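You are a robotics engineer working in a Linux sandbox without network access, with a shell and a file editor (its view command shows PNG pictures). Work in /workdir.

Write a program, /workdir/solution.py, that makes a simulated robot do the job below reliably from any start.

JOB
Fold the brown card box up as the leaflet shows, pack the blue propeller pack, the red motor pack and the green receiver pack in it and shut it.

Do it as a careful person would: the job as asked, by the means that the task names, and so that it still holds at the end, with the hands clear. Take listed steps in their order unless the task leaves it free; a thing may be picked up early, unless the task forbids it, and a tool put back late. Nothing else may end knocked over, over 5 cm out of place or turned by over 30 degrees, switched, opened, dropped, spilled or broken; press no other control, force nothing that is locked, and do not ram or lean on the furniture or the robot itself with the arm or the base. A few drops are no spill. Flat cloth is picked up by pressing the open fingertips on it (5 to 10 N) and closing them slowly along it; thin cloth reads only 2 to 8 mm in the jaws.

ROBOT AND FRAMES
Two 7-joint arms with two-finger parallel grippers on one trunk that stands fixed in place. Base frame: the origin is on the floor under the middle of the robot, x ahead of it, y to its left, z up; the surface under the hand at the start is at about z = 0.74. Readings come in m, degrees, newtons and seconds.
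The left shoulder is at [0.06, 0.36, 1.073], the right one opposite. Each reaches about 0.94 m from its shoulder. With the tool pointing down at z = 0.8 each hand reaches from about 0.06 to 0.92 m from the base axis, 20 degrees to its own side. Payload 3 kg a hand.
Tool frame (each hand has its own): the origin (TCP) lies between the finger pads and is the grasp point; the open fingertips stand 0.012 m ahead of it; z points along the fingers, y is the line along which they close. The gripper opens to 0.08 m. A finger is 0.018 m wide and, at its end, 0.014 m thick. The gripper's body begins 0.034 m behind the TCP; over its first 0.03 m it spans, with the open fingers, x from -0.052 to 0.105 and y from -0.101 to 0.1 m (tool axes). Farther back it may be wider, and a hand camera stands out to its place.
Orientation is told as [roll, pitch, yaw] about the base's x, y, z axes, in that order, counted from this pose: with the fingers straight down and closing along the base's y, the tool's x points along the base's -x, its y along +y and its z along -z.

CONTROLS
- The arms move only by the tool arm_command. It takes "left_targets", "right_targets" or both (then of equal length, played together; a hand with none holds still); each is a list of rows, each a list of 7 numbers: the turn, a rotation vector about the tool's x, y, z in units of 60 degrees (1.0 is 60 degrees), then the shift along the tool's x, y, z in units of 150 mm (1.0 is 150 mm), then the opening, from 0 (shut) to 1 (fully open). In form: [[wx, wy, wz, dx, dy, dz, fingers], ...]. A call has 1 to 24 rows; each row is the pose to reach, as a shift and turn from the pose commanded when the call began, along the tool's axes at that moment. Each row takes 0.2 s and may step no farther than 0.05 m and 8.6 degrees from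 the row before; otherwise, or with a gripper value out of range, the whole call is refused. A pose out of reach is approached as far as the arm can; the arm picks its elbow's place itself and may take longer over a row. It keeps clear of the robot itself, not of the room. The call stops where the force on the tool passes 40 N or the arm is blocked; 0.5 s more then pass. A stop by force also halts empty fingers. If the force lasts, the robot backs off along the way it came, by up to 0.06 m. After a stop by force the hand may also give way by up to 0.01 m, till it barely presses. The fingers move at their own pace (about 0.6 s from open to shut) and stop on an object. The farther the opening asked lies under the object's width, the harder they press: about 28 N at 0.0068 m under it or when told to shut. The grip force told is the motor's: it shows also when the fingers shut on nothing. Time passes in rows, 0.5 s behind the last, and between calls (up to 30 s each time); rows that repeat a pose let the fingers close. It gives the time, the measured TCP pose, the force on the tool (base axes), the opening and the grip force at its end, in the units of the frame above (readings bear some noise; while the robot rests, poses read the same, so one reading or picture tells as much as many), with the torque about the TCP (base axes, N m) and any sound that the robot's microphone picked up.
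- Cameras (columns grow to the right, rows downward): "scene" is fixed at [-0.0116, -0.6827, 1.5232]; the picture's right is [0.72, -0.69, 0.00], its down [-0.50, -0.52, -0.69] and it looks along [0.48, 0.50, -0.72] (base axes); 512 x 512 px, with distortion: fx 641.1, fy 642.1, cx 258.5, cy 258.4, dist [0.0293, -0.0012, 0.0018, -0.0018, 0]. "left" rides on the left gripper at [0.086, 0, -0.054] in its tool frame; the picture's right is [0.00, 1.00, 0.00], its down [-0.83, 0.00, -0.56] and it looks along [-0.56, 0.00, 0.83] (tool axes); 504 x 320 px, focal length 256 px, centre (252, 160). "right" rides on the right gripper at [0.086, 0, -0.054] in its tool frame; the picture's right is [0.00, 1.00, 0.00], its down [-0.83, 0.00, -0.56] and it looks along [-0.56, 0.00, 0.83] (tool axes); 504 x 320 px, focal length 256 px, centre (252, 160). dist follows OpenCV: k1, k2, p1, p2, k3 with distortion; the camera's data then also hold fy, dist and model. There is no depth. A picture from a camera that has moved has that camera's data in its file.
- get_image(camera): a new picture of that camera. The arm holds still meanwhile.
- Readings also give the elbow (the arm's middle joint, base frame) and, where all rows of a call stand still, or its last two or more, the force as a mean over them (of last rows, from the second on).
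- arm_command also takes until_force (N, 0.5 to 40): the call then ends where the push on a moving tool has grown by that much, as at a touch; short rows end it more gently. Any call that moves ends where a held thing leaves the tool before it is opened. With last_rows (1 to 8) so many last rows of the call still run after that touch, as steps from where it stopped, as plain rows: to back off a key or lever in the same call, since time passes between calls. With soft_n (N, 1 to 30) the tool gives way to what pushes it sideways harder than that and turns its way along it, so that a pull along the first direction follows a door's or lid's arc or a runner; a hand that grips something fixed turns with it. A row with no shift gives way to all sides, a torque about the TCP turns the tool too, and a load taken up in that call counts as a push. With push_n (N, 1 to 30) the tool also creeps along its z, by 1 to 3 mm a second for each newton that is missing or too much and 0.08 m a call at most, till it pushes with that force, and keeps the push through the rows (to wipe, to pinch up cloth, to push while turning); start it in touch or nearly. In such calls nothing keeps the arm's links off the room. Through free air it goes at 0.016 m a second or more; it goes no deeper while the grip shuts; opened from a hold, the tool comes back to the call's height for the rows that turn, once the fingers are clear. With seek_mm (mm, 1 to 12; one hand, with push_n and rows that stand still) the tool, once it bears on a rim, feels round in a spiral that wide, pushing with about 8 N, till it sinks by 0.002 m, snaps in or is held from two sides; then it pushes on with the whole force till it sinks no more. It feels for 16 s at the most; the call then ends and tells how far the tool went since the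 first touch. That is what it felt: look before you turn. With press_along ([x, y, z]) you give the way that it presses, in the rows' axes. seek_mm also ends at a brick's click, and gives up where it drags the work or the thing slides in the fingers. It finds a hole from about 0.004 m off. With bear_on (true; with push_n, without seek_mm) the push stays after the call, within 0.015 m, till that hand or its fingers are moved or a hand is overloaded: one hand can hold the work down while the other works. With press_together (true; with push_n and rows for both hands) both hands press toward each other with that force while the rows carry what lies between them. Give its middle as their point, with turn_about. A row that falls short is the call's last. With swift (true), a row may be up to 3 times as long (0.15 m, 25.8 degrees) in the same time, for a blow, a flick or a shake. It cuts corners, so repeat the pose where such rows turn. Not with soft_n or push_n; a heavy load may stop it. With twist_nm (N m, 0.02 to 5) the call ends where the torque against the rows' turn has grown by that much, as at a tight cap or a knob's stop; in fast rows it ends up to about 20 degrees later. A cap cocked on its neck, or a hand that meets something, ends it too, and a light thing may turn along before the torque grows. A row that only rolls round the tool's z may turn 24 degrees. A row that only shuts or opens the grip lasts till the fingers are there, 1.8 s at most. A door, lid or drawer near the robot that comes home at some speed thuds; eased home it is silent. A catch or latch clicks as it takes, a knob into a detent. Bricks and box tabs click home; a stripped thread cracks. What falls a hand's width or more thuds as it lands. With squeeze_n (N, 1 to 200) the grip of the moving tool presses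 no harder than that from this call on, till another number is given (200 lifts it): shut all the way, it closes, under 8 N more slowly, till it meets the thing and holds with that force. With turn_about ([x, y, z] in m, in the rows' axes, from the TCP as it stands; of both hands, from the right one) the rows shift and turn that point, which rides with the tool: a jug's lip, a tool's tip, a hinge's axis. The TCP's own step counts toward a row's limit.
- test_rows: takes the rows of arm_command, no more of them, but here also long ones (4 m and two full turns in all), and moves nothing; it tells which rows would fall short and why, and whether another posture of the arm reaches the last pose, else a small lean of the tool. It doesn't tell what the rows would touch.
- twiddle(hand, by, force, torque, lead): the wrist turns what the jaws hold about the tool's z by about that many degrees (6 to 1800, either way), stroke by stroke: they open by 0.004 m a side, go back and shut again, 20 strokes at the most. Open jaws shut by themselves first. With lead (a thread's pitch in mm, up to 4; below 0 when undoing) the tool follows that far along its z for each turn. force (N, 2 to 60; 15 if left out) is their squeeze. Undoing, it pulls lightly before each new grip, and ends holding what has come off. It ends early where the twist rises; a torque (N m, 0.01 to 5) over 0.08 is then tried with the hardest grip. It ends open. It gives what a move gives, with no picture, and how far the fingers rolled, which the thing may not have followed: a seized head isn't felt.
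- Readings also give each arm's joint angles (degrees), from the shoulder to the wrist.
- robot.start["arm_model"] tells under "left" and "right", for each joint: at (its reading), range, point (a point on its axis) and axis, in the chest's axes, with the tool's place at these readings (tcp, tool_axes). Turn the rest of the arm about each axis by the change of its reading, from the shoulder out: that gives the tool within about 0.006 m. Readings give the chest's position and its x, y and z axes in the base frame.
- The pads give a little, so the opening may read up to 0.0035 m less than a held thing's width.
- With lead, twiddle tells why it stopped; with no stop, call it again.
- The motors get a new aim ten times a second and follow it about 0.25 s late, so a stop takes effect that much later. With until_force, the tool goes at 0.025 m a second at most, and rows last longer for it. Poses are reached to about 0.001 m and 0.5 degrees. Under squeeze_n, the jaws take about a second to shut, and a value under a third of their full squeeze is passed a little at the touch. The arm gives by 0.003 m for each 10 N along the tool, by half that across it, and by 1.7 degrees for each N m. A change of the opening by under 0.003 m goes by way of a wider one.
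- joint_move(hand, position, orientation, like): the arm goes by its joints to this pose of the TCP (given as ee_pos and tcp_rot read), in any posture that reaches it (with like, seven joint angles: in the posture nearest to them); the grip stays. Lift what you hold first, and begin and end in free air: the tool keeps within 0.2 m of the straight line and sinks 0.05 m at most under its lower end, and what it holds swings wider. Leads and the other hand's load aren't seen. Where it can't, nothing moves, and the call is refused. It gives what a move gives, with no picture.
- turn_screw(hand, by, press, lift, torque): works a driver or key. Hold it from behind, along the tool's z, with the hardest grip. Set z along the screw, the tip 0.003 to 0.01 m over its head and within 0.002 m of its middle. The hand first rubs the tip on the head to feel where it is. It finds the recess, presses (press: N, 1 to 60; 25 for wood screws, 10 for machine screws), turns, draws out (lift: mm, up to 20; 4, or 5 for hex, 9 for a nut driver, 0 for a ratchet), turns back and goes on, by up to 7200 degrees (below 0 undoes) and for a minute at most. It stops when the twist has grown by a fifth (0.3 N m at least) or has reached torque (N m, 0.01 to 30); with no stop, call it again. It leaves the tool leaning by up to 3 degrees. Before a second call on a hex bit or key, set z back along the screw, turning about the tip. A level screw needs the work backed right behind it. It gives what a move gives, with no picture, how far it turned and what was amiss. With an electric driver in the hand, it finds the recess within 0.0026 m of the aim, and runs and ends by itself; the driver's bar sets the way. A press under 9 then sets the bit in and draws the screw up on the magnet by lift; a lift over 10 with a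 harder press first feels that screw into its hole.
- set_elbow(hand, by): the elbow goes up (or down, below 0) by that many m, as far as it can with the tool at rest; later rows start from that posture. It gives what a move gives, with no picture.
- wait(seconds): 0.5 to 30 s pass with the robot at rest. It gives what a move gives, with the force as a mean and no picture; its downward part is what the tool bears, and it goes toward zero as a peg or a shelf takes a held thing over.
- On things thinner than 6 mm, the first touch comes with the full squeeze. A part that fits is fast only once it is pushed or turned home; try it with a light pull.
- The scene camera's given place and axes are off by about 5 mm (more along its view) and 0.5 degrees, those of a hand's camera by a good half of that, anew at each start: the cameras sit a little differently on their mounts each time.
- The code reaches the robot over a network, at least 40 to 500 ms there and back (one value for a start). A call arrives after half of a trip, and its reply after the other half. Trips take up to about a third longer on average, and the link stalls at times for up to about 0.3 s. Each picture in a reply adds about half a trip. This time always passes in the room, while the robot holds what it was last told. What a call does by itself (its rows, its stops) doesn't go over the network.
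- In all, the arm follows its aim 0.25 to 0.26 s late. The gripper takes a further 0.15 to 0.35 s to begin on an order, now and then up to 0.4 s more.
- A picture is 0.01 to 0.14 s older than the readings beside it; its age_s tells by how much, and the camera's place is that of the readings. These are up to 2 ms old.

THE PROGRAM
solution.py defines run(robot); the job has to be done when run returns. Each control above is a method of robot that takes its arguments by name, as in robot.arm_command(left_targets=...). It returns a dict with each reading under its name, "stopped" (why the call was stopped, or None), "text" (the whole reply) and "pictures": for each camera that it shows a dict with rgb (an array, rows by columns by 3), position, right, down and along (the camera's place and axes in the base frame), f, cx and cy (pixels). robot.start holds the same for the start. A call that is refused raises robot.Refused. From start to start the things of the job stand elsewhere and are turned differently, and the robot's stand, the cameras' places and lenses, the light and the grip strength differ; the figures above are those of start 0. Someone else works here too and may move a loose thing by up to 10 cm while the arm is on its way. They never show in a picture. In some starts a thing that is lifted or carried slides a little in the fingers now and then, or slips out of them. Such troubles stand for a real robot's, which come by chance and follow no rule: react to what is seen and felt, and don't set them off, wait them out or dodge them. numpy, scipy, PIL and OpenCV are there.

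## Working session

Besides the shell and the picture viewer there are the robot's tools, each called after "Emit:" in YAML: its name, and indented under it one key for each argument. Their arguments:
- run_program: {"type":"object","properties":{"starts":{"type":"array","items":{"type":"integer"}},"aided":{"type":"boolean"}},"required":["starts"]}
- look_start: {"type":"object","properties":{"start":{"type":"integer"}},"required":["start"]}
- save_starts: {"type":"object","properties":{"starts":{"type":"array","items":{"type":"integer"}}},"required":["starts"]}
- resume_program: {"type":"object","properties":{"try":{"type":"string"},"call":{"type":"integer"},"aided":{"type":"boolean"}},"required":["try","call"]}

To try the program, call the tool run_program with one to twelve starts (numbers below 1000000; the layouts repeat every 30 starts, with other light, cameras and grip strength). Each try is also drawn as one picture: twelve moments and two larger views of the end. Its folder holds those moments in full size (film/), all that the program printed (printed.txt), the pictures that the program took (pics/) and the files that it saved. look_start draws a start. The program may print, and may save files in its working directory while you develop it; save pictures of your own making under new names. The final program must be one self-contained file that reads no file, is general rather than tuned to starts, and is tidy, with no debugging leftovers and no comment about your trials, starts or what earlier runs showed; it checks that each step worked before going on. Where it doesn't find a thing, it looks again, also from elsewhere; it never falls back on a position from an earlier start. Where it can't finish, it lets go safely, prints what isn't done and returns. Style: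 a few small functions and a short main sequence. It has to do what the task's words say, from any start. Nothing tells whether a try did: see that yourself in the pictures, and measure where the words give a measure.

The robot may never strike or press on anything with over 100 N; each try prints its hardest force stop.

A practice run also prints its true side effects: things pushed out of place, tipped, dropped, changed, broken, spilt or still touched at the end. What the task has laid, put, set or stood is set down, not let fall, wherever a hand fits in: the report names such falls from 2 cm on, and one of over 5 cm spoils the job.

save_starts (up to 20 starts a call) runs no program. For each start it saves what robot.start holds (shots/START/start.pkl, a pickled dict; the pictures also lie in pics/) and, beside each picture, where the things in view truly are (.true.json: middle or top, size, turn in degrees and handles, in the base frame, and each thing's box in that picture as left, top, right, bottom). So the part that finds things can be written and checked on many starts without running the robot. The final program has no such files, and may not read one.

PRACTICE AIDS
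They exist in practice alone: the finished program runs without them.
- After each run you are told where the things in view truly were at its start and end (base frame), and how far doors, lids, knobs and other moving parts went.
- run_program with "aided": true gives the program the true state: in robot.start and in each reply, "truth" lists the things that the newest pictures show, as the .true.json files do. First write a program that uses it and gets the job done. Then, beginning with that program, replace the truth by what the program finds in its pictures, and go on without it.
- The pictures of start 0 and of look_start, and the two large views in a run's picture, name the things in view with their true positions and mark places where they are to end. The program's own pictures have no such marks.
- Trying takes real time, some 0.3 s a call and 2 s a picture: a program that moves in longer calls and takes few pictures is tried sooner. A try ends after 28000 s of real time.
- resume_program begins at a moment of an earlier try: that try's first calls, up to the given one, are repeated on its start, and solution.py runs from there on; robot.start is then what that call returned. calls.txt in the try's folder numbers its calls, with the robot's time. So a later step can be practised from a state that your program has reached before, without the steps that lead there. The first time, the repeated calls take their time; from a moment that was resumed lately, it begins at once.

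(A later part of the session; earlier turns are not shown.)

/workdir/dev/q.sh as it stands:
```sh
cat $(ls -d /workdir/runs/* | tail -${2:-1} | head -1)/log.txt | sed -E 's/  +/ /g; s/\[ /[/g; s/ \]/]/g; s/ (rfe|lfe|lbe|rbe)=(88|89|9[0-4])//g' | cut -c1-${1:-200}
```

```bash
cd /workdir; cat > dev/g.sh <<'E'
# run start pattern [width]
grep -E "$3" /workdir/runs/$1_start$2/log.txt | sed -E 's/  +/ /g; s/\[ /[/g; s/ \]/]/g' | cut -c1-${4:-180}
E
for s in 23 8; do grep -B3 -m1 hold_sides runs/102_start$s/log.txt | sed -E 's/  +/ /g' | cut -c1-200; done; for s in 8 11 13 23 4 5; do echo == $s; grep -B3 -A3 -m1 "raise_front" runs/102_start$s/log.txt | sed -E 's/  +/ /g; s/ (fs|ns)=[0-9]+//g' | cut -c1-130 | head -6; done
```

```text
[139] travel:194 L[ 13.9 100.6 169.6] g79.7/0 F[-1 0 -1] R[ 20.4 -189.1 169.6] g79.8/0 F[1 0 0] b[-1 -1 0]-1 fs=58 FW=45 wt=19 nbe=93 iw=4 
SEE[141] box True 0.97 [369.3 -81.4 -1.5] err [-0.3 0.7 0.1] FW45/45 wt17/19 iw7/4 G[ 97 288] R[ 30 261] B[-56 303]
[142] travel:194 L[ -0.2 208.6 109.4] g59.7/0 F[ 1 0 -1] R[ 1. -83.4 108.5] g79.8/0 F[ 0 0 -1] b[ 1 -1 0]-1 fs=58 ns=64 FW=45 wt=19 nbe=93 iw=4 
[143] hold_sides:351 R[ 1.2 -84.5 46.3] g28.3/0 F[ 2 1 20] b[7 0 0]0 fs=85 ns=92 FW=45 wt=19 iw=4 
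[127] travel:194 L[ 12.4 100.4 169.5] g79.3/0 F[ 0 -1 0] R[ 21.1 -189.8 169.3] g80.4/0 F[0 0 1] b[-2 -1 -1]-0 fs=58 nbe=95 FW=43 iw=26 wt=1 
SEE[129] box True 0.96 [ 422.7 -104.9 -1.7] err [ 0.6 -0.2 -0.1] FW44/43 wt18/1 iw5/26 G[ 49 273] R[163 258] B[-44 332]
[130] travel:194 L[ 0.6 208.6 110.2] g60.3/0 F[0 1 0] R[ -0.5 -84.7 109.1] g80.4/0 F[0 0 0] b[-1 0 0]-0 fs=58 nbe=95 FW=43 iw=26 wt=1 ns=64 
[131] hold_sides:351 R[ 1.9 -83.3 46.4] g32.7/0 F[ 1 2 24] b[5 0 0]-0 fs=85 nbe=96 FW=43 iw=26 wt=1 ns=89 
== 8
[121] lift_edge:258 L[ 0.3 202.1 0.8] g0.0/0 F[ 2 10 1] rF[-1 -3 29] b[-1 0 -1]-0 nbe=95 
[122] lift_edge:259 L[ 0.4 184.5 38.7] g0.0/0 F[-2 9 6] rF[ 0 -4 29] b[-1 0 -1]-0 nbe=95 iw=38 wt=13 
[123] crack:269 L[ 0.2 210.8 9.4] g0.0/0 F[0 1 0] rF[-1 -4 29] b[-1 0 -1]-0 nbe=95 iw=11 wt=-1 
[124] raise_front:332 L[ 1.1 154.5 64.7] g0.0/0 F[0 2 1] rF[-1 -4 30] b[-1 -1 -1]-0 nbe=95 FW=20 iw=51 wt=13 
[125] raise_front:333 L[ 0.7 58.8 76.5] g0.0/0 F[-1 0 6] rF[-1 -3 31] b[-1 -1 -1]-0 ffe=105 nbe=95 FW=90 iw=50 wt=11 nfe=103 
[126] raise_front:334 L[ 0.2 183.7 109.1] g0.0/0 F[ 0 0 -1] rF[-2 -2 29] b[-1 0 -1]-0 nbe=95 FW=43 iw=26 wt=1 
== 11
[125] lift_edge:258 L[ -0.6 201.6 0.6] g0.0/0 F[0 9 0] rF[-7 -6 35] b[-3 0 0]1 
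[126] lift_edge:259 L[ -0.2 184.3 38.3] g0.0/0 F[-2 9 6] rF[-6 -6 35] b[-3 0 0]1 wt=15 iw=35 
[127] crack:269 L[ -0.5 210.6 9.8] g0.0/0 F[0 0 0] rF[-6 -5 36] b[-2 0 0]1 iw=11 
[128] raise_front:332 L[ -0.4 153.7 64.5] g0.0/0 F[0 2 0] rF[-6 -5 34] b[-2 0 0]1 FW=20 wt=16 iw=48 
[129] raise_front:333 L[-0.5 58.1 76.5] g0.0/0 F[1 0 7] rF[-5 -5 34] b[-2 0 0]1 FW=86 ffe=104 wt=16 nfe=102 iw=53 
[130] raise_front:334 L[ -0.6 184. 109.7] g0.0/0 F[0 0 0] rF[-5 -4 35] b[-2 0 0]1 FW=42 wt=5 iw=27 
== 13
[177] lift_edge:258 L[ 0.1 202.8 0.6] g0.2/30 F[3 9 1] rF[-3 -3 28] b[0 0 0]0 
[178] lift_edge:259 L[ 0.1 184.4 38.9] g0.2/29 F[-2 9 7] rF[-3 -4 28] b[0 0 0]0 iw=38 wt=13 
[179] crack:269 L[ 0.7 208.2 10.1] g0.2/29 F[-1 0 0] rF[-2 -3 27] b[0 0 0]0 iw=13 
[180] raise_front:332 L[ -1.2 156. 64.1] g0.2/29 F[0 2 1] rF[-3 -4 28] b[0 0 0]0 iw=46 wt=13 FW=22 
[181] raise_front:333 L[-1.5 60.3 76. ] g0.2/30 F[2 1 0] rF[-3 -3 28] b[0 0 0]0 ffe=110 iw=37 wt=8 FW=97 nfe=109 
[182] raise_front:334 L[ -0.3 185.8 108.5] g0.2/30 F[ 0 -1 0] rF[-1 -2 27] b[0 0 0]0 iw=22 wt=1 FW=47 
== 23
[133] lift_edge:258 L[ 0. 201.1 0.7] g0.0/19 F[ 1 10 4] rF[-3 -1 29] b[-1 -1 0]-1 nbe=93 
[134] lift_edge:259 L[ -0.4 183.2 36.5] g0.0/19 F[0 5 2] rF[-3 -2 30] b[-1 -1 0]0 FW=2 wt=31 nbe=93 iw=15 
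[135] crack:269 L[ -0.1 210.2 9.6] g0.0/20 F[0 0 1] rF[-2 -1 30] b[-1 -1 0]0 FW=1 wt=12 nbe=93 iw=3 
[136] raise_front:332 L[ -1.2 153.6 64.5] g0.0/19 F[0 2 0] rF[-3 -1 30] b[-1 -1 0]0 FW=23 wt=40 nbe=93 iw=14 
[137] raise_front:333 L[-0.4 59.3 75.1] g0.0/19 F[0 1 1] rF[-1 -1 30] b[-1 -1 0]0 FW=94 wt=36 ffe=112 nfe=110 nbe=93 iw=12 
[138] raise_front:334 L[ 0. 183.9 109.9] g0.0/19 F[ 0 0 -1] rF[-3 -3 29] b[-1 -1 0]0 FW=45 wt=19 nbe=93 iw=4 
== 4
[124] lift_edge:258 L[ -0.8 201.7 0.7] g0.0/18 F[-1 13 3] rF[-2 0 30] b[ 0 0 -1]0 
[125] lift_edge:259 L[ -0.5 183.1 39.3] g0.0/18 F[-1 9 6] rF[-1 -2 30] b[ 0 -1 -1]0 iw=37 wt=15 
[126] crack:269 L[ -1.2 210.5 10.6] g0.0/19 F[ 0 0 -1] rF[-1 -2 29] b[ 1 -1 -1]0 iw=15 wt=2 
[127] raise_front:332 L[ -0.4 153.4 64.5] g0.0/18 F[0 2 1] rF[-1 -2 31] b[ 1 -1 -1]0 iw=36 wt=14 FW=28 
[128] raise_front:333 L[-0.6 59.3 75.4] g0.0/18 F[1 1 1] rF[-2 -2 30] b[ 1 -1 -1]0 iw=32 wt=11 FW=98 nfe=111 ffe=112 
[129] raise_front:334 L[ -0.3 184.9 109.2] g0.0/18 F[0 1 0] rF[ 0 -1 28] b[ 1 -1 -1]0 iw=19 wt=4 FW=48 
== 5
[126] lift_edge:258 L[ -0.5 202. 0.6] g0.0/26 F[-1 9 5] rF[-1 -3 31] b[ 0 -1 0]0 
[127] lift_edge:259 L[ 0.5 183.6 37.1] g0.0/27 F[0 6 2] rF[ 0 -4 31] b[ 0 -1 0]0 FW=4 wt=28 iw=16 
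[128] crack:269 L[ 0.6 210.4 9.5] g0.0/26 F[ 0 0 -1] rF[ 1 -4 31] b[ 0 -1 0]0 FW=1 wt=11 iw=4 
[129] raise_front:332 L[ 0.9 153.1 64.1] g0.0/26 F[0 2 1] rF[ 0 -4 32] b[ 0 -1 0]0 FW=24 wt=41 iw=15 
[130] raise_front:333 L[ 0.4 59.5 74.3] g0.0/27 F[0 1 1] rF[-1 -3 30] b[ 0 -1 0]0 ffe=114 FW=96 wt=33 nfe=113 iw=11 
[131] raise_front:334 L[ 0.2 182.5 109. ] g0.0/26 F[-1 0 0] rF[-1 -4 30] b[ 0 -1 0]0 FW=48 wt=19 iw=5 
```

```bash
cd /workdir; for s in 9 15 27 6 1 4 5 7; do echo == $s; grep -B1 -m1 hold_sides runs/102_start$s/log.txt | head -1 | grep -oE "(fs|ns|wt|iw)=[0-9]+" | tr '\n' ' '; echo; grep -E "hold_sides|lock_front" runs/102_start$s/log.txt | sed -E 's/  +/ /g; s/\[ /[/g; s/ \]/]/g; s/L\[[^]]*\] //; s/(FW|fbe|nbe|ffe|nfe)=[0-9]+ //g; s/lock_front://; s/rF\[[^]]*\] //' | grep -vE "^\[[0-9]+\] (370|371|381)" | cut -c1-125; done; for s in 23 8; do grep -oE "^\[[0-9]+\] [a-z_]+:[0-9]+|fs=[0-9]+" runs/102_start$s/log.txt | tr '\n' ' ' | sed 's/ \[/\n[/g' | awk '$3!=p && $3!=""{printf "%s %s; ", $2,$3; p=$3}' | cut -c1-700; echo; done
```

```text
== 9
fs=58 iw=4 wt=20 ns=63 
[149] hold_sides:351 R[3.7 -85.5 45.9] g28.0/0 F[0 0 18] b[6 0 0]1 fs=87 iw=4 wt=20 ns=90 
[150] hold_sides:355 R[3.6 -84.8 44.4] g27.1/0 F[0 0 20] b[6 0 0]1 fs=87 iw=4 wt=20 ns=91 
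[153] 374 g35.8/0 F[0 -1 2] b[6 0 0]1 fs=89 iw=55 wt=94 ns=92 
[154] 374 g9.4/3 F[0 -1 -2] b[6 1 0]1 fs=89 iw=104 wt=77 ns=90 ['stopped in row 10 (left hand): the held thing left the tool;
[155] 374 g9.0/29 F[0 1 0] R[2.8 -83.9 43.4] g28.2/0 F[4 1 24] b[6 0 0]1 fs=92 iw=103 wt=78 ns=92 
[156] 380 g9.8/1 F[0 0 0] R[2.6 -83.9 43.5] g28.1/0 F[5 1 21] b[5 0 0]1 fs=92 iw=102 wt=78 ns=92 
[157] 380 g9.7/1 F[-2 0 8] R[2.4 -83.7 43.7] g27.9/0 F[6 1 19] b[5 1 0]1 fs=92 iw=99 wt=81 ns=92 ['heard: click, click']
== 15
fs=63 ns=60 wt=9 iw=13 
[196] hold_sides:351 R[1.9 -84.3 46.3] g27.7/0 F[-3 0 21] b[0 -1 0]0 fs=90 ns=87 wt=9 iw=13 
[197] hold_sides:355 R[2.3 -84.4 45.] g27.6/0 F[-3 0 25] b[0 -1 0]0 fs=91 ns=88 wt=9 iw=13 
[200] 374 g35.7/1 F[0 -1 2] b[0 -1 0]0 fs=91 ns=89 wt=93 iw=56 
[201] 374 g8.9/38 F[-2 -3 3] b[1 -1 0]0 fs=92 ns=89 wt=70 iw=110 
[202] 380 g11.4/4 F[0 1 1] R[2.8 -84.6 44.8] g27.6/0 F[-2 -1 24] b[1 0 0]0 fs=92 ns=89 wt=70 iw=108 
[203] 380 g11.2/5 F[-2 4 13] R[2.8 -84.7 44.8] g27.9/0 F[-1 -1 24] b[1 0 0]0 fs=92 ns=89 wt=70 iw=108 
[204] 380 g11.3/4 F[-4 3 22] R[2.8 -84.8 44.9] g27.9/0 F[-1 -1 24] b[1 0 0]0 fs=92 ns=89 wt=70 iw=107 
[205] 380 g11.3/4 F[-6 2 29] R[2.8 -84.8 44.9] g28.0/0 F[-1 -1 23] b[1 0 0]0 fs=92 ns=89 wt=70 iw=107 
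[206] 380 g9.2/32 F[0 3 1] R[3.2 -84.5 47.8] g29.2/0 F[0 0 9] b[1 1 0]0 fs=90 ns=88 wt=73 iw=107 ['stopped in row 6 (left han
[207] 380 g9.2/32 F[-2 -3 13] R[3.2 -83.6 44.2] g28.4/0 F[3 0 31] b[1 1 0]0 fs=92 ns=90 wt=73 iw=107 
[208] 380 g10.1/0 F[-2 0 17] R[3. -84. 44.4] g28.4/0 F[4 0 27] b[1 1 0]0 fs=92 ns=90 wt=83 iw=96 ['heard: click, click']
== 27
ns=62 fs=62 iw=6 wt=16 
[178] hold_sides:351 R[2.6 -84.1 45.9] g29.2/0 F[-4 0 25] b[0 0 0]-0 ns=89 fs=88 iw=6 wt=16 
[179] hold_sides:355 R[2.5 -85.2 45.4] g29.5/0 F[-4 -2 27] b[1 0 0]-0 ns=89 fs=89 iw=6 wt=16 
[180] hold_sides:355 R[2.4 -85.8 44.9] g28.8/0 F[-3 -2 28] b[1 0 0]-0 ns=90 fs=90 iw=6 wt=16 
[181] hold_sides:355 R[2.7 -86.8 44.3] g28.6/0 F[-3 -2 29] b[1 0 0]-0 ns=90 fs=90 iw=6 wt=16 
[184] 374 g36.4/0 F[0 -1 2] b[1 0 0]-0 ns=91 fs=91 iw=49 wt=98 
[185] 374 g9.4/27 F[-2 4 6] b[2 1 0]-0 ns=91 fs=91 iw=108 wt=72 
[186] 380 g10.3/1 F[0 -2 -1] R[3.4 -86.4 43.8] g29.4/0 F[-3 -2 27] b[2 1 0]-0 ns=92 fs=92 iw=102 wt=78 
[187] 380 g10.2/1 F[0 -2 7] R[3.9 -84.7 43.9] g29.6/0 F[-4 -2 28] b[2 1 0]-0 ns=92 fs=92 iw=99 wt=81 ['heard: click, click']
== 6
fs=61 ns=62 wt=14 iw=9 
[159] hold_sides:351 R[1.7 -84.8 46.5] g27.7/0 F[-3 1 19] b[3 0 0]-0 fs=85 ns=89 wt=14 iw=9 
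[160] hold_sides:355 R[1.8 -85. 45.2] g27.3/0 F[-3 0 24] b[3 0 0]-0 fs=85 ns=90 wt=14 iw=9 
[161] hold_sides:355 R[1.8 -85.1 45.2] g27.3/0 F[-2 -1 24] b[3 0 0]-0 fs=85 ns=90 wt=14 iw=9 
[162] hold_sides:355 R[1.8 -85.4 45.] g27.3/0 F[-2 0 24] b[3 0 0]-0 fs=86 ns=90 wt=14 iw=9 
[163] hold_sides:355 R[1.8 -85.4 44.6] g26.8/0 F[-3 0 26] b[3 0 0]-0 fs=86 ns=91 wt=14 iw=9 
[166] 374 g36.4/2 F[0 0 1] b[3 0 0]-0 fs=88 ns=91 wt=76 iw=71 
[167] 374 g9.1/36 F[1 3 0] b[3 -1 0]-0 fs=88 ns=91 wt=73 iw=107 
[168] 380 g9.2/14 F[0 -2 0] R[1.4 -85.9 44.4] g26.5/0 F[-2 -1 21] b[3 0 0]-0 fs=88 ns=91 wt=69 iw=111 
[169] 380 g11.1/2 F[0 0 11] R[1.2 -86.4 44.5] g27.0/0 F[-1 0 21] b[3 0 0]-0 fs=88 ns=91 wt=70 iw=108 
[170] 380 g11.1/3 F[-6 4 19] R[1.4 -86.5 44.4] g26.9/0 F[-1 -1 20] b[3 0 0]-0 fs=88 ns=91 wt=70 iw=108 
[171] 380 g11.1/2 F[-6 0 24] R[1.4 -86.6 44.5] g27.0/0 F[0 -1 20] b[3 0 0]-0 fs=88 ns=91 wt=70 iw=108 
[172] 380 g9.0/36 F[-5 -2 14] R[1.6 -86.6 44.4] g27.1/0 F[0 -1 20] b[4 1 0]-0 fs=88 ns=91 wt=72 iw=108 
[173] 380 g10.4/1 F[-4 -1 16] R[1.5 -86.6 44.2] g27.0/0 F[0 -1 20] b[4 1 0]-0 fs=89 ns=91 wt=80 iw=99 ['heard: click, click']
== 1
fs=58 ns=62 iw=17 wt=5 
[184] hold_sides:351 R[-0.2 -83.1 46.6] g27.7/0 F[-6 1 27] b[-1 0 0]-0 fs=84 ns=90 iw=17 wt=5 
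[185] hold_sides:355 R[-0.2 -83.7 45.8] g27.5/0 F[-7 -1 31] b[0 0 0]-0 fs=85 ns=90 iw=17 wt=5 
[186] hold_sides:355 R[-0.2 -83.7 45.3] g26.9/0 F[-7 -2 33] b[0 0 0]-0 fs=85 ns=90 iw=17 wt=5 
[189] 374 g34.6/2 F[2 0 0] b[1 0 0]-0 fs=86 ns=89 iw=70 wt=61 ['stopped in row 10 (left hand): the held thing left the tool; 
[190] 374 g35.9/1 F[1 -2 1] R[1.1 -83.2 43.6] g27.5/0 F[-4 0 37] b[1 0 0]-0 fs=89 ns=92 iw=76 wt=72 
[191] 374 g8.6/40 F[3 -3 1] b[1 1 0]-0 fs=89 ns=92 iw=111 wt=69 
[192] 380 g9.9/1 F[0 -2 0] R[1.4 -83.5 43.6] g27.3/0 F[-3 -3 34] b[1 1 0]-0 fs=89 ns=92 iw=112 wt=67 
[193] 380 g10.0/2 F[-1 1 10] R[1.5 -83.5 43.9] g27.4/0 F[-1 -1 30] b[1 1 0]-0 fs=89 ns=92 iw=110 wt=69 
[194] 380 g10.3/2 F[-4 5 19] R[1.9 -83.8 44.3] g27.6/0 F[1 -1 26] b[1 1 0]-0 fs=89 ns=92 iw=108 wt=71 
[195] 380 g10.9/4 F[-6 4 23] R[1.7 -83.9 44.7] g27.7/0 F[1 -1 24] b[1 1 0]-0 fs=89 ns=91 iw=98 wt=82 ['heard: click, click']
== 4
fs=59 iw=19 wt=4 ns=60 
[134] hold_sides:351 R[1.6 -84.9 46.3] g28.0/0 F[-2 1 17] b[1 -1 0]0 fs=87 iw=19 wt=4 ns=89 
[135] hold_sides:355 R[2. -84.7 45.] g26.8/0 F[-3 0 20] b[1 -1 0]0 fs=88 iw=19 wt=4 ns=90 
[138] 374 g36.5/1 F[1 -2 1] b[1 -1 0]0 fs=89 iw=55 wt=93 ns=91 
[139] 374 g9.0/23 F[-3 1 6] b[1 0 0]0 fs=89 iw=109 wt=71 ns=91 
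[140] 380 g11.7/5 F[0 -2 1] R[2. -85.2 44.7] g27.1/0 F[-1 0 20] b[1 2 0]0 fs=89 iw=107 wt=70 ns=91 
[141] 380 g11.8/6 F[-3 4 11] R[1.8 -85.5 44.6] g27.2/0 F[-1 -1 19] b[1 2 0]0 fs=89 iw=107 wt=70 ns=91 
[142] 380 g11.8/6 F[-4 3 18] R[1.8 -85.6 44.6] g27.2/0 F[-1 -2 19] b[1 2 0]0 fs=89 iw=107 wt=70 ns=91 
[143] 380 g11.8/6 F[-6 3 24] R[1.8 -85.6 44.7] g27.2/0 F[0 -1 19] b[1 2 0]0 fs=89 iw=107 wt=70 ns=91 
[144] 380 g10.2/20 F[-2 -3 10] R[1.8 -85.6 44.6] g27.3/0 F[-1 -1 19] b[1 2 0]0 fs=89 iw=109 wt=70 ns=91 
[145] 380 g10.2/1 F[-3 0 12] R[1.9 -85.6 44.5] g27.3/0 F[-1 -1 19] b[1 2 0]0 fs=89 iw=95 wt=84 ns=91 ['heard: click, click']
== 5
fs=59 ns=63 wt=19 iw=5 
[136] hold_sides:351 R[2. -83.6 45.7] g27.3/0 F[-3 1 20] b[0 -1 -1]0 fs=88 ns=90 wt=19 iw=5 
[137] hold_sides:355 R[2.3 -83.8 45.2] g27.4/0 F[-4 0 21] b[0 -1 -1]0 fs=89 ns=91 wt=19 iw=5 
[140] 374 g36.4/1 F[0 -2 1] b[0 -1 -1]0 fs=90 ns=91 wt=97 iw=52 
[141] 374 g9.1/34 F[0 0 5] b[0 0 -1]0 fs=89 ns=91 wt=77 iw=103 
[142] 380 g9.6/1 F[0 -1 -1] R[2.9 -83.8 44.7] g27.5/0 F[-2 0 20] b[0 0 -1]0 fs=90 ns=91 wt=79 iw=102 
[143] 380 g9.9/2 F[-2 2 12] R[2.5 -83.7 44.9] g27.3/0 F[0 -1 18] b[0 0 -1]0 fs=90 ns=91 wt=80 iw=99 ['heard: click, click']
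== 7
fs=61 iw=7 wt=15 ns=63 
[166] hold_sides:351 R[-0.6 -85.3 45.8] g27.9/0 F[1 1 22] b[1 1 -1]0 fs=85 iw=7 wt=14 ns=89 
[167] hold_sides:355 R[-0.4 -85.5 45.] g27.6/0 F[1 0 26] b[1 1 -1]0 fs=85 iw=7 wt=14 ns=90 
[168] hold_sides:355 R[-0.2 -85.6 44.5] g27.2/0 F[-1 0 28] b[1 1 -1]0 fs=85 iw=7 wt=14 ns=91 
[171] 374 g36.2/1 F[0 -3 0] b[1 1 -1]0 fs=87 iw=78 wt=70 ns=91 
[172] 374 g8.8/42 F[-2 0 0] b[2 0 0]0 fs=88 iw=112 wt=68 ns=91 
[173] 380 g10.4/1 F[0 -2 -1] R[-0.5 -85. 43.3] g27.2/0 F[0 1 25] b[2 0 0]0 fs=88 iw=115 wt=64 ns=91 
[174] 380 g10.5/1 F[0 1 11] R[-0.8 -85.2 43.7] g27.2/0 F[-1 1 21] b[2 0 -1]0 fs=88 iw=110 wt=69 ns=91 
[175] 380 g10.5/1 F[-5 3 21] R[-0.9 -85.4 44.8] g28.1/0 F[1 0 18] b[2 0 -1]0 fs=88 iw=109 wt=69 ns=90 
[176] 380 g10.5/2 F[-5 3 31] R[-0.9 -85.7 44.8] g28.0/0 F[1 0 17] b[2 0 -1]0 fs=88 iw=109 wt=69 ns=90 
[177] 380 g9.1/42 F[-2 3 5] R[0.1 -85.5 46.9] g29.4/0 F[2 0 7] b[2 1 -1]0 fs=88 iw=106 wt=74 ns=89 ['stopped in row 3 (left h
[178] 380 g9.1/42 F[2 -1 13] R[0.4 -84. 43.9] g28.3/0 F[0 0 21] b[2 1 -1]0 fs=90 iw=106 wt=74 ns=92 
[179] 380 g10.2/0 F[-1 -2 16] R[0.3 -83.8 43.8] g28.2/0 F[0 0 21] b[2 1 -1]0 fs=90 iw=98 wt=82 ns=92 ['heard: click, click']
lift_edge:259 fs=49; crack:269 fs=21; crease:292 fs=72; crease:292 fs=127; crease:293 fs=64; fold_ear:318 fs=68; fold_ear:319 fs=89; fold_ear:320 fs=64; fold_ear:318 fs=68; fold_ear:319 fs=88; fold_ear:320 fs=64; pin:206 fs=61; lift_edge:253 fs=59; lift_edge:259 fs=58; hold_sides:351 fs=85; hold_sides:355 fs=86; lock_front:371 fs=87; lock_front:374 fs=88; lock_front:374 fs=90; let_go:1030 fs=88; travel:194 fs=65; 

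lift_edge:258 fs=1; lift_edge:259 fs=49; crack:269 fs=21; crease:292 fs=70; crease:292 fs=126; crease:293 fs=64; pin:206 fs=63; fold_ear:318 fs=68; fold_ear:319 fs=87; fold_ear:320 fs=63; fold_ear:318 fs=68; fold_ear:319 fs=86; fold_ear:320 fs=63; pin:206 fs=62; lift_edge:253 fs=61; lift_edge:258 fs=60; lift_edge:258 fs=59; crack:269 fs=58; hold_sides:351 fs=85; hold_sides:355 fs=88; lock_front:374 fs=89; lock_front:380 fs=90; let_go:1030 fs=87; travel:194 fs=64; 
```

```bash
cd /workdir; sed -n '112,150p' runs/102_start13/log.txt | sed -E 's/  +/ /g; s/\[ /[/g; s/ \]/]/g' | cut -c1-175
```

```text
SEE[129] box True 0.89 [366. -95.4 -0.8] err [-0.2 -0.4 0.] ns65 nbe71/0 G[169 140] R[234 161] B[184 211]
[130] travel:194 L[-115.9 130.7 91.5] g0.1/30 F[0 -1 0] R[-0.6 -153.7 90.4] g80.1/0 F[1 0 0] b[0 0 0]-0 ns=64 
[131] pin:206 R[0.4 -153.9 6.2] g80.2/1 F[-2 2 34] b[0 0 0]-0 ns=64 
[132] pin:209 R[0.5 -154. 6.3] g80.2/0 F[-2 5 23] b[0 0 0]-0 ns=64 
[133] pin:209 R[0.4 -154. 6.3] g80.2/0 F[0 4 30] b[0 0 0]-0 ns=64 
[134] fold_ear:318 L[-76.9 95.1 32.6] g60.4/0 F[0 0 1] rF[0 4 30] b[0 0 0]-0 ns=69 
[135] fold_ear:319 L[-68. 48.1 35.2] g14.8/1 F[-1 0 0] rF[0 4 30] b[0 0 0]-0 ns=87 nfe=166 
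[136] fold_ear:320 L[-75.2 98.8 86.1] g56.3/0 F[0 0 0] rF[0 3 30] b[0 0 0]-0 ns=63 
[137] travel:194 L[20.4 100.8 171.2] g79.8/0 F[-1 0 -1] R[25.8 -189. 168.8] g80.1/0 F[0 0 0] b[0 0 0]-0 fs=61 
SEE[139] box True 0.87 [366.3 -95.8 -0.9] err [0.1 -0.4 0.] nfe90/90 nbe71/0 G[168 140] R[234 162] B[183 212]
[140] travel:194 L[118.3 130.5 91.1] g0.0/30 F[1 -1 0] R[2.7 -153.7 92.1] g80.1/0 F[0 0 0] b[0 1 0]-0 fs=61 
[141] pin:206 R[-1.4 -155.8 6.6] g80.2/0 F[0 -1 4] b[0 0 0]-0 fs=61 ['stopped in row 13 (right hand): the force on the tool passed its limit at 42 N (the readings are from aft
[142] pin:206 L[117.3 130.9 91.1] g0.0/30 F[-1 0 0] R[-1.4 -155.8 6.5] g79.7/0 F[-11 1 38] b[0 -1 0]-0 fs=61 ['stopped in row 6 (right hand): the force on the tool passed its 
[143] pin:206 L[117.8 132.2 90.] g0.0/30 F[1 1 1] R[-0. -157.2 6.4] g80.1/0 F[3 -2 5] b[1 -1 0]-0 fs=61 ['stopped in row 5 (right hand): the force on the tool passed its limit
While trying to fold the far front ear to 90 degrees: a move was stopped: stopped in row 5 (right hand): the force on the tool passed its limit at 45 N (the readings are from 
[144] let_go:1030 L[118.5 132.9 89.9] g0.0/31 F[0 0 0] rF[1 -1 6] b[0 -1 0]-0 fs=61 
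[145] let_go:1030 R[-0.2 -157. 6.3] g80.1/0 F[0 -1 6] b[0 -1 0]-0 fs=61 
[146] travel:194 L[20. 100.2 169.2] g79.9/0 F[0 0 0] R[24.3 -188.6 169.4] g80.0/0 F[1 1 -1] b[0 -1 0]-0 fs=61 
SEE[148] box True 0.87 [366.4 -97. -1.] err [-0. -0.4 0.1] ffe7/0 nbe71/0 G[168 142] R[234 163] B[183 213]
[149] travel:194 L[118.1 132.2 90.6] g0.1/30 F[0 0 -2] R[-1.1 -151.8 90.7] g80.0/0 F[0 -1 0] b[0 0 0]-0 fs=61 
[150] pin:206 R[1.3 -157.3 5.9] g80.0/0 F[-3 -1 37] b[0 0 0]-0 fs=61 
[151] pin:209 R[1.3 -157.3 6.] g80.0/0 F[-1 1 23] b[0 0 0]-0 fs=61 
[152] pin:209 R[1.3 -157.3 5.9] g80.0/0 F[-1 1 30] b[0 0 0]-0 fs=61 
[153] fold_ear:318 L[75. 93.3 33.4] g60.2/0 F[0 1 0] rF[-1 1 30] b[0 0 0]-0 fs=62 
[154] fold_ear:319 L[69.1 48.1 36.7] g15.0/1 F[1 0 0] rF[-1 1 30] b[0 0 0]-0 fs=86 ffe=166 
[155] fold_ear:320 L[72. 98.1 83.4] g56.6/0 F[-1 0 0] rF[-1 1 28] b[0 0 0]-0 fs=61 
[156] travel:194 L[21.3 101.2 170.7] g79.8/0 F[0 0 2] R[25.9 -192.1 169.7] g80.0/0 F[-1 0 0] b[0 0 0]-0 fs=61 
SEE[158] box True 0.88 [366.6 -97.1 -1.] err [0.2 -0.5 0.] ffe90/91 nbe71/0 G[168 142] R[233 163] B[183 213]
[159] travel:194 L[0.2 175.8 90.2] g79.8/0 F[0 0 0] R[115.9 -132.6 90.1] g0.1/30 F[0 0 -1] b[-1 0 0]0 fs=61 
[160] pin:206 L[2.2 176.3 6.2] g79.5/1 F[-3 3 28] b[-1 0 0]0 fs=61 
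[161] fold_ear:318 lF[-3 3 28] R[74.8 -93.4 33.7] g59.5/0 F[0 -1 0] b[-1 0 0]0 fs=62 
[162] fold_ear:319 lF[-3 3 27] R[69.5 -46.9 35.5] g12.9/1 F[1 0 0] b[-1 0 0]0 fbe=169 fs=86 ns=63 
[163] fold_ear:320 lF[-1 3 27] R[74. -99. 84.3] g56.9/0 F[0 0 0] b[-1 0 0]0 fs=61 
[164] travel:194 L[20.3 100.3 170.9] g79.7/0 F[0 0 0] R[25.5 -190.3 169.8] g80.2/0 F[0 0 0] b[-1 0 0]0 fs=61 
SEE[166] box True 0.88 [366.4 -97. -1.] err [0.4 -0.5 0.2] fbe93/91 nbe71/0 G[168 142] R[234 163] B[183 213]
[167] travel:194 L[2.1 207.5 90.4] g0.2/30 F[-1 0 1] R[1.7 -15.4 89.4] g80.2/0 F[-1 0 0] b[0 0 0]0 fs=61 ns=63 
[168] pin:206 R[-0.4 -17.5 5.6] g79.6/0 F[-4 -2 34] b[0 0 0]0 fs=61 ns=62 
[169] pin:209 R[-0.4 -17.4 5.6] g79.6/0 F[-3 -2 28] b[0 0 0]0 fs=61 ns=62 
[170] lift_edge:253 L[-1.5 210.5 1.3] g0.2/29 F[0 0 0] rF[-3 -2 28] b[0 0 0]0 fs=61 ns=62 
```

```bash
cd /workdir; sed -n '178,262p' runs/102_start1/log.txt | grep -v "lift_edge:258" | sed -E 's/  +/ /g; s/\[ /[/g; s/ \]/]/g; s/ (fs|ns|FW|wt|iw)=[0-9]+//g' | cut -c1-150
```

```text
SEE[199] box True 0.93 [423. -153.7 -2.3] err [0.9 0.9 -0.2] FW91/90 wt85/82 iw95/98 fs90/89 ns89 G[51 270] R[187 272] B[122 259]
[200] travel:194 L[-0.3 83.9 89.5] g35.6/0 F[-1 1 0] b[-1 -1 0]0 nbe=86 
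[201] slide:392 L[0.5 81.4 28.4] g35.6/0 F[0 1 0] b[-1 -1 0]0 nbe=86 
[202] grip:127 L[0.4 81.4 28.4] g9.4/25 F[0 0 0] b[-1 -2 0]0 nbe=86 
[203] slide:395 L[-11.3 147. 29.9] g9.4/25 F[0 0 0] b[-10 63 2]2 nbe=86 
[204] grip:127 L[-11.3 147. 29.9] g36.4/0 F[0 0 0] b[-10 63 0]2 nbe=86 
[205] travel:194 L[10.5 103.7 170.7] g79.9/0 F[0 -1 0] R[23.1 -189. 169.2] g80.0/0 F[-1 0 0] b[-10 63 0]2 
SEE[207] box True 0.94 [416.7 -88.2 -0.4] err [1. 1.6 -0.4] G[67 202] R[203 200] B[137 190]
[208] travel:194 L[-35.8 -214.2 89.6] g79.9/0 F[0 1 0] R[125.3 -255.9 89.3] g0.3/29 F[0 0 0] b[-1 -2 0]0 nbe=86 
[209] pin:206 L[-32.8 -210.1 5.8] g79.9/0 F[-2 5 14] b[-1 -3 0]0 nbe=86 
[210] pin:209 L[-32.5 -210.8 5.8] g79.9/0 F[-3 8 21] b[-1 -4 0]0 nbe=86 
[211] pin:209 L[-32.3 -211.3 5.7] g79.9/0 F[-4 11 28] b[-1 -4 0]0 nbe=86 
[212] lift_edge:253 lF[-3 9 28] R[125.6 -256.1 2.2] g0.3/29 F[0 0 0] b[0 -5 0]0 nbe=86 
[224] lift_edge:259 lF[-7 7 27] R[98.5 -256.2 30.6] g0.3/28 F[0 0 0] b[0 -6 0]-1 nbe=86 fw=10 
[225] crack:269 lF[-7 5 26] R[127.1 -256.3 9.2] g0.3/29 F[0 0 0] b[0 -6 0]-1 nbe=86 fw=10 
[226] travel:194 L[25.1 101.5 168.] g79.9/0 F[0 0 0] R[24.1 -189.7 167.9] g79.8/0 F[-1 0 0] b[0 -5 0]-1 nbe=86 fw=10 
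SEE[228] box True 0.96 [418.3 -92.3 -1.1] err [0.9 1. -0.1] fw9/10 G[63 207] R[199 206] B[134 195]
[229] travel:194 L[-123.9 -214.3 91.4] g0.5/20 F[1 0 0] R[33.3 -257.9 92.2] g79.8/0 F[-1 0 0] b[-1 -1 0]0 nbe=86 fw=10 
[230] pin:206 R[37.1 -263. 6.1] g79.8/0 F[-7 0 31] b[0 -1 0]0 nbe=86 fw=10 
[231] lift_edge:253 L[-126.2 -216.9 1.5] g0.5/20 F[0 0 0] rF[-7 0 31] b[0 -1 0]0 nbe=86 fw=10 
[243] lift_edge:259 L[-98.4 -215.1 33.9] g0.5/20 F[0 0 0] rF[0 0 28] b[4 -1 0]0 nbe=86 fw=10 
[244] crack:269 L[-127.1 -214.6 9.3] g0.5/20 F[0 0 0] rF[1 -1 28] b[4 -1 0]0 nbe=86 fw=10 
[245] travel:194 L[18.6 99.8 169.6] g79.6/0 F[0 0 0] R[24.4 -192.2 167.6] g79.8/0 F[1 0 0] b[4 -2 0]0 nbe=86 fw=10 
SEE[247] box True 0.93 [422.3 -92.5 -1.5] err [0.7 1.1 -0.4] nw0 G[58 208] R[194 208] B[128 196]
[248] travel:194 L[-126.8 -214.4 86.5] g0.1/28 F[0 1 1] R[33.1 -262.3 91.3] g79.8/0 F[-1 0 0] b[0 -1 0]0 nbe=86 fw=10 
[249] pin:206 R[37.4 -260.6 6.7] g79.8/0 F[-11 0 31] b[0 -1 0]0 nbe=86 fw=10 
[250] lift_edge:253 L[-124.5 -217.9 3.5] g0.1/28 F[0 0 0] rF[-11 0 30] b[0 -1 0]0 nbe=86 fw=10 
[266] lift_edge:259 L[-95.3 -216.3 32.7] g0.1/28 F[-9 4 4] rF[7 -2 22] b[9 -1 0]-1 nbe=86 nw=49 fw=10 
[267] crack:269 L[-127.1 -215. 9.] g0.1/29 F[0 1 0] rF[5 -1 22] b[9 -1 0]-1 nbe=86 nw=21 fw=10 
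[268] travel:194 L[14.2 100.1 166.5] g79.7/0 F[1 0 0] R[25.3 -187.8 170.8] g79.6/0 F[1 0 0] b[7 0 0]-1 nbe=86 fw=10 
SEE[270] box True 0.92 [429.6 -92.4 -2.] err [0.4 0.9 -0.2] nw19 G[48 207] R[185 209] B[119 197]
[271] travel:194 L[0.2 -79.4 90.9] g79.7/0 F[0 1 0] R[90.8 -254.8 88.6] g49.5/0 F[-1 0 0] b[-1 -1 0]-0 nbe=86 fw=10 
[272] pin:206 L[1.8 -83.9 50.8] g79.6/0 F[-2 1 12] b[-1 -1 0]-0 nbe=86 fw=10 
[273] pin:209 L[1.9 -84.6 50.7] g79.4/0 F[-3 1 18] b[-1 -1 0]-0 nbe=84 fw=10 
[274] pin:209 L[2.2 -84.8 50.3] g78.8/0 F[-5 0 25] b[-1 -1 0]-0 fbe=86 nbe=84 fw=10 
[275] pin:209 L[2.4 -84.8 49.9] g78.7/0 F[-5 2 28] b[-1 -1 0]-0 fbe=86 nbe=83 fw=10 
[276] crease:290 lF[-5 0 27] R[89.6 -255.6 10.1] g49.5/0 F[0 0 0] b[-1 -1 0]-0 fbe=85 nbe=83 fw=10 
[277] crease:292 lF[-7 4 26] R[39.4 -254.9 33.5] g49.5/0 F[0 0 0] b[10 5 8]-6 t5 bw=5 nbe=64 nw=21 fw=11 
[278] crease:292 lF[-6 2 26] R[10.8 -254.8 5.6] g49.5/0 F[0 0 0] b[10 5 8]-6 t5 bw=5 nbe=64 nw=21 fw=11 
[279] crease:293 lF[-5 1 25] R[53.4 -252.7 71.5] g49.5/0 F[0 0 0] b[10 5 6]-6 t5 bw=5 nbe=64 nw=21 fw=11 
[280] travel:194 L[6.6 98.5 170.1] g79.9/0 F[0 0 -1] R[15.4 -191.8 169.1] g79.7/0 F[0 -1 0] b[9 4 0]-6 nbe=69 fw=11 
SEE[282] box True 0.85 [439.6 -87.6 -7.8] err [0.6 1.1 -0.3] fw12/11 nbe89/69 G[17 205] R[153 221] B[89 202]
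[283] travel:194 L[-3.1 -83.3 92.9] g79.9/0 F[0 0 0] R[90.3 -255.4 90.5] g49.7/0 F[0 0 0] b[0 -1 0]-0 nbe=69 fw=11 
[284] pin:206 L[4.6 -79.4 47.2] g79.6/0 F[-2 0 10] b[0 -1 -1]-0 nbe=69 fw=11 
[285] pin:209 L[5. -79.5 46.8] g79.5/0 F[-5 2 16] b[0 -1 -1]-0 nbe=69 fw=11 
[286] pin:209 L[5.6 -80.1 46.1] g79.3/0 F[-6 2 22] b[1 -1 -1]-0 nbe=69 fw=11 
[287] pin:209 L[6. -81.8 45.9] g79.2/0 F[-7 2 26] b[1 -1 1]-0 t1 fbe=86 bw=2 nbe=69 fw=11 
[288] crease:290 lF[-7 2 27] R[90.1 -255.4 9.1] g49.7/0 F[-1 0 0] b[2 -1 1]-0 t1 fbe=86 bw=1 nbe=69 fw=11 
```

```bash
cd /workdir; sed -n '178,262p' runs/102_start1/log.txt | grep -B3 "lift_edge:259" | sed -E 's/  +/ /g; s/\[ /[/g; s/ \]/]/g; s/ (fs|ns|FW|wt|iw|nbe)=[0-9]+//g' | cut -c1-150; for s in 4 5 6 7 9 15 27; do echo == $s; grep -B1 "lift_edge:259\|edge was not" runs/102_start$s/log.txt | grep -v "^--" | sed -E 's/  +/ /g; s/\[ /[/g; s/ \]/]/g; s/ (FW|wt|iw|nbe)=[0-9]+//g; s/ (fs|ns)=(8|9)[0-9]//g; s/lift_edge://; s/g0.[0-9]\/[0-9]+ //' | cut -c1-100 | tail -n +7 | paste - - ; done; grep SEE runs/102_start13/log.txt | sed -n '9,12p' | cut -c1-160
```

```text
[221] lift_edge:258 lF[-4 8 27] R[118.8 -256.9 0.9] g0.3/29 F[12 -4 0] b[1 -6 0]-1 
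[222] lift_edge:258 lF[-5 7 27] R[117.8 -257.7 2.1] g0.3/29 F[14 -5 0] b[0 -6 0]-1 fw=2 
[223] lift_edge:258 lF[-6 8 27] R[117.2 -258.1 2.3] g0.3/28 F[18 -5 0] b[0 -6 0]-1 fw=2 
[224] lift_edge:259 lF[-7 7 27] R[98.5 -256.2 30.6] g0.3/28 F[0 0 0] b[0 -6 0]-1 fw=10 
--
[240] lift_edge:258 L[-121. -216.6 0.4] g0.5/20 F[-12 0 -1] rF[-6 0 30] b[0 -1 0]0 fw=10 
[241] lift_edge:258 L[-121. -216.5 0.4] g0.5/20 F[-14 1 -2] rF[-6 0 30] b[0 -1 0]0 fw=10 
[242] lift_edge:258 L[-121. -216.6 0.4] g0.5/20 F[-17 2 -1] rF[-5 0 30] b[0 -1 0]0 fw=10 
[243] lift_edge:259 L[-98.4 -215.1 33.9] g0.5/20 F[0 0 0] rF[0 0 28] b[4 -1 0]0 fw=10 
--
[263] lift_edge:258 L[-114.5 -215.9 0.7] g0.1/28 F[-15 3 5] rF[-1 -1 26] b[4 -1 0]0 fw=10 
[264] lift_edge:258 L[-113.9 -216.1 0.6] g0.1/28 F[-15 3 3] rF[1 -2 25] b[5 -1 0]0 fw=10 
[265] lift_edge:258 L[-112.2 -215.7 0.7] g0.1/28 F[-16 2 2] rF[4 -2 24] b[7 -1 0]-1 fw=10 
[266] lift_edge:259 L[-95.3 -216.3 32.7] g0.1/28 F[-9 4 4] rF[7 -2 22] b[9 -1 0]-1 nw=49 fw=10 
== 4
[173] 258 lF[-6 8 28] R[117.8 -257.6 1.1] F[18 -4 0] b[1 -3 0]-0 	[174] 259 lF[-7 7 27] R[102.2 -256.4 32.] F[9 -3 3] b[1 -4 0]-0 fw=47 
[195] 258 L[-113.2 -216.5 0.8] F[-17 5 4] rF[4 -2 24] b[5 -1 0]0 fw=20 	[196] 259 L[-93.4 -216.9 32.7] F[-5 0 0] rF[7 -1 23] b[8 -1 0]-1 fw=20 nw=56 
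[220] 258 L[-107.7 -216.5 6.8] F[-14 6 7] rF[1 -2 25] b[4 -1 0]1 fw=20 nw=35 	While trying to fold the near wing to 19 degrees: the card's edge was not felt
== 5
[171] 258 lF[-6 9 30] R[116.9 -258.5 0.7] F[17 -3 1] b[0 -5 0]0 	[172] 259 lF[-6 8 29] R[101.5 -257.1 31.8] F[9 -2 3] b[-1 -5 0]0 fw=47 
[195] 258 L[-113.7 -215.1 0.8] F[-17 4 2] rF[5 -2 27] b[6 -1 0]-1 fw=16 	[196] 259 L[-93.1 -216.3 33.1] F[-5 -1 0] rF[8 -2 26] b[8 -1 0]-1 fw=16 nw=57 
== 6
[192] 258 lF[-6 8 30] R[118.4 -258.1 0.8] F[18 -3 1] b[2 -2 0]-1 	[193] 259 lF[-7 7 29] R[101.4 -257.5 30.6] F[7 -1 2] b[3 -2 0]-1 fw=53 
[216] 258 L[-111.3 -216.3 0.7] F[-19 6 4] rF[8 -2 20] b[8 0 0]-0 fw=24 	[217] 259 L[-94.5 -217.2 33.1] F[-8 1 3] rF[9 -2 20] b[10 0 0]-0 fw=24 nw=49 
== 7
[206] 258 lF[-6 7 31] R[118.2 -257.2 1.1] F[17 -3 0] b[0 -1 0]-1 	[207] 259 lF[-6 7 30] R[100.8 -256.1 31.8] F[5 -1 0] b[0 -1 0]-1 fw=54 
[227] 258 L[-117.6 -216.6 0.5] F[-18 1 -2] rF[-7 -2 29] b[1 0 0]-0 fw=25 	[228] 259 L[-93.8 -216. 34.] F[0 0 0] rF[4 -2 25] b[8 1 0]-0 fw=25 
[251] 258 L[-114.5 -216.6 0.6] F[-18 6 3] rF[4 -5 26] b[4 0 0]0 fw=25 	[252] 259 L[-95.8 -217.3 32.2] F[-6 0 1] rF[7 -4 26] b[6 0 0]0 fw=25 nw=55 
== 9
[185] 258 lF[-6 10 29] R[117.1 -256.4 1.8] F[17 -6 0] b[-1 -2 0]0 fw=1 	[186] 259 lF[-5 7 28] R[97. -254.7 29.4] F[0 0 0] b[-1 -3 0]0 fw=9 
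[205] 258 L[-117.9 -217.8 0.6] F[-17 0 -1] rF[-7 -1 29] b[1 0 0]1 fw=9 	[206] 259 L[-113.5 -218.1 5.3] F[-1 1 0] rF[1 0 4] b[5 0 0]-0 fw=9 ['stopped in row 5 (right hand): 
[207] 259 L[-96.7 -214.5 31.5] F[0 0 0] R[39.1 -265.4 6.4] g80.0/0 F[-1 -12 31] b[5 0 0]-0 fw=9 	[231] 258 L[-111.7 -216.2 0.6] F[-17 6 3] rF[4 -2 24] b[6 -1 0]-0 fw=9 
[232] 259 L[-89. -216.2 32.8] F[-1 0 1] rF[7 -2 24] b[9 -1 0]-0 fw=9 nw=20 	[272] 258 lF[-5 8 26] R[118.4 -256.6 1.7] F[17 -3 2] b[1 -3 0]0 fw=11 nw=20 
[273] 259 lF[-6 7 26] R[98.5 -255.8 28.6] F[4 -2 -2] b[1 -3 0]0 fw=58 nw=20 	
== 15
[235] 258 lF[-6 8 29] R[117.5 -257.8 1.] F[17 -4 0] b[1 -1 0]-0 	[236] 259 lF[-6 8 28] R[102.4 -256. 32.4] F[9 -3 4] b[1 -1 0]-0 fw=49 
[260] 258 L[-112.2 -215.9 0.7] F[-17 5 1] rF[6 -3 23] b[8 -1 0]-0 fw=21 	[261] 259 L[-92.4 -216.7 32.4] F[-5 -1 0] rF[8 -2 23] b[10 -1 0]-1 fw=21 nw=56 
== 27
[215] 258 lF[-5 8 28] R[117.6 -258.3 1.4] F[16 -3 0] b[1 -4 0]-1 fw=1 	[216] 259 lF[-6 7 28] R[101.6 -256.8 32.2] F[9 -1 4] b[1 -4 0]-1 fw=48 
[239] 258 L[-112.2 -215.2 0.8] F[-16 2 1] rF[5 -2 23] b[7 0 0]-0 fw=21 	[240] 259 L[-93.1 -215.6 32.3] F[-6 0 1] rF[8 -2 22] b[10 1 0]-0 nw=54 fw=21 
[264] 258 L[-107.1 -215.9 8.9] F[-13 5 7] rF[2 -2 26] b[3 -1 0]-0 nw=37 fw=21 	While trying to fold the near wing to 19 degrees: the card's edge was not felt
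SEE[43] box True 0.94 [ 373.8 -163.    -0.8] err [ 0.5 -0.   0.1] G[161 206] R[228 228] B[175 278]
SEE[50] box True 0.99 [380.5 -94.   -2. ] err [ 0.1 -0.2  0.4] G[153 141] R[219 163] B[165 213]
SEE[56] box True 0.93 [367.3 -94.4  -0. ] err [0.5 0.1 0.1] G[171 136] R[237 156] B[185 207]
SEE[77] box True 0.88 [363.8 -95.9  -0.6] err [ 0.5 -0.2  0. ] fs22/21 G[173 139] R[239 160] B[187 211]
```

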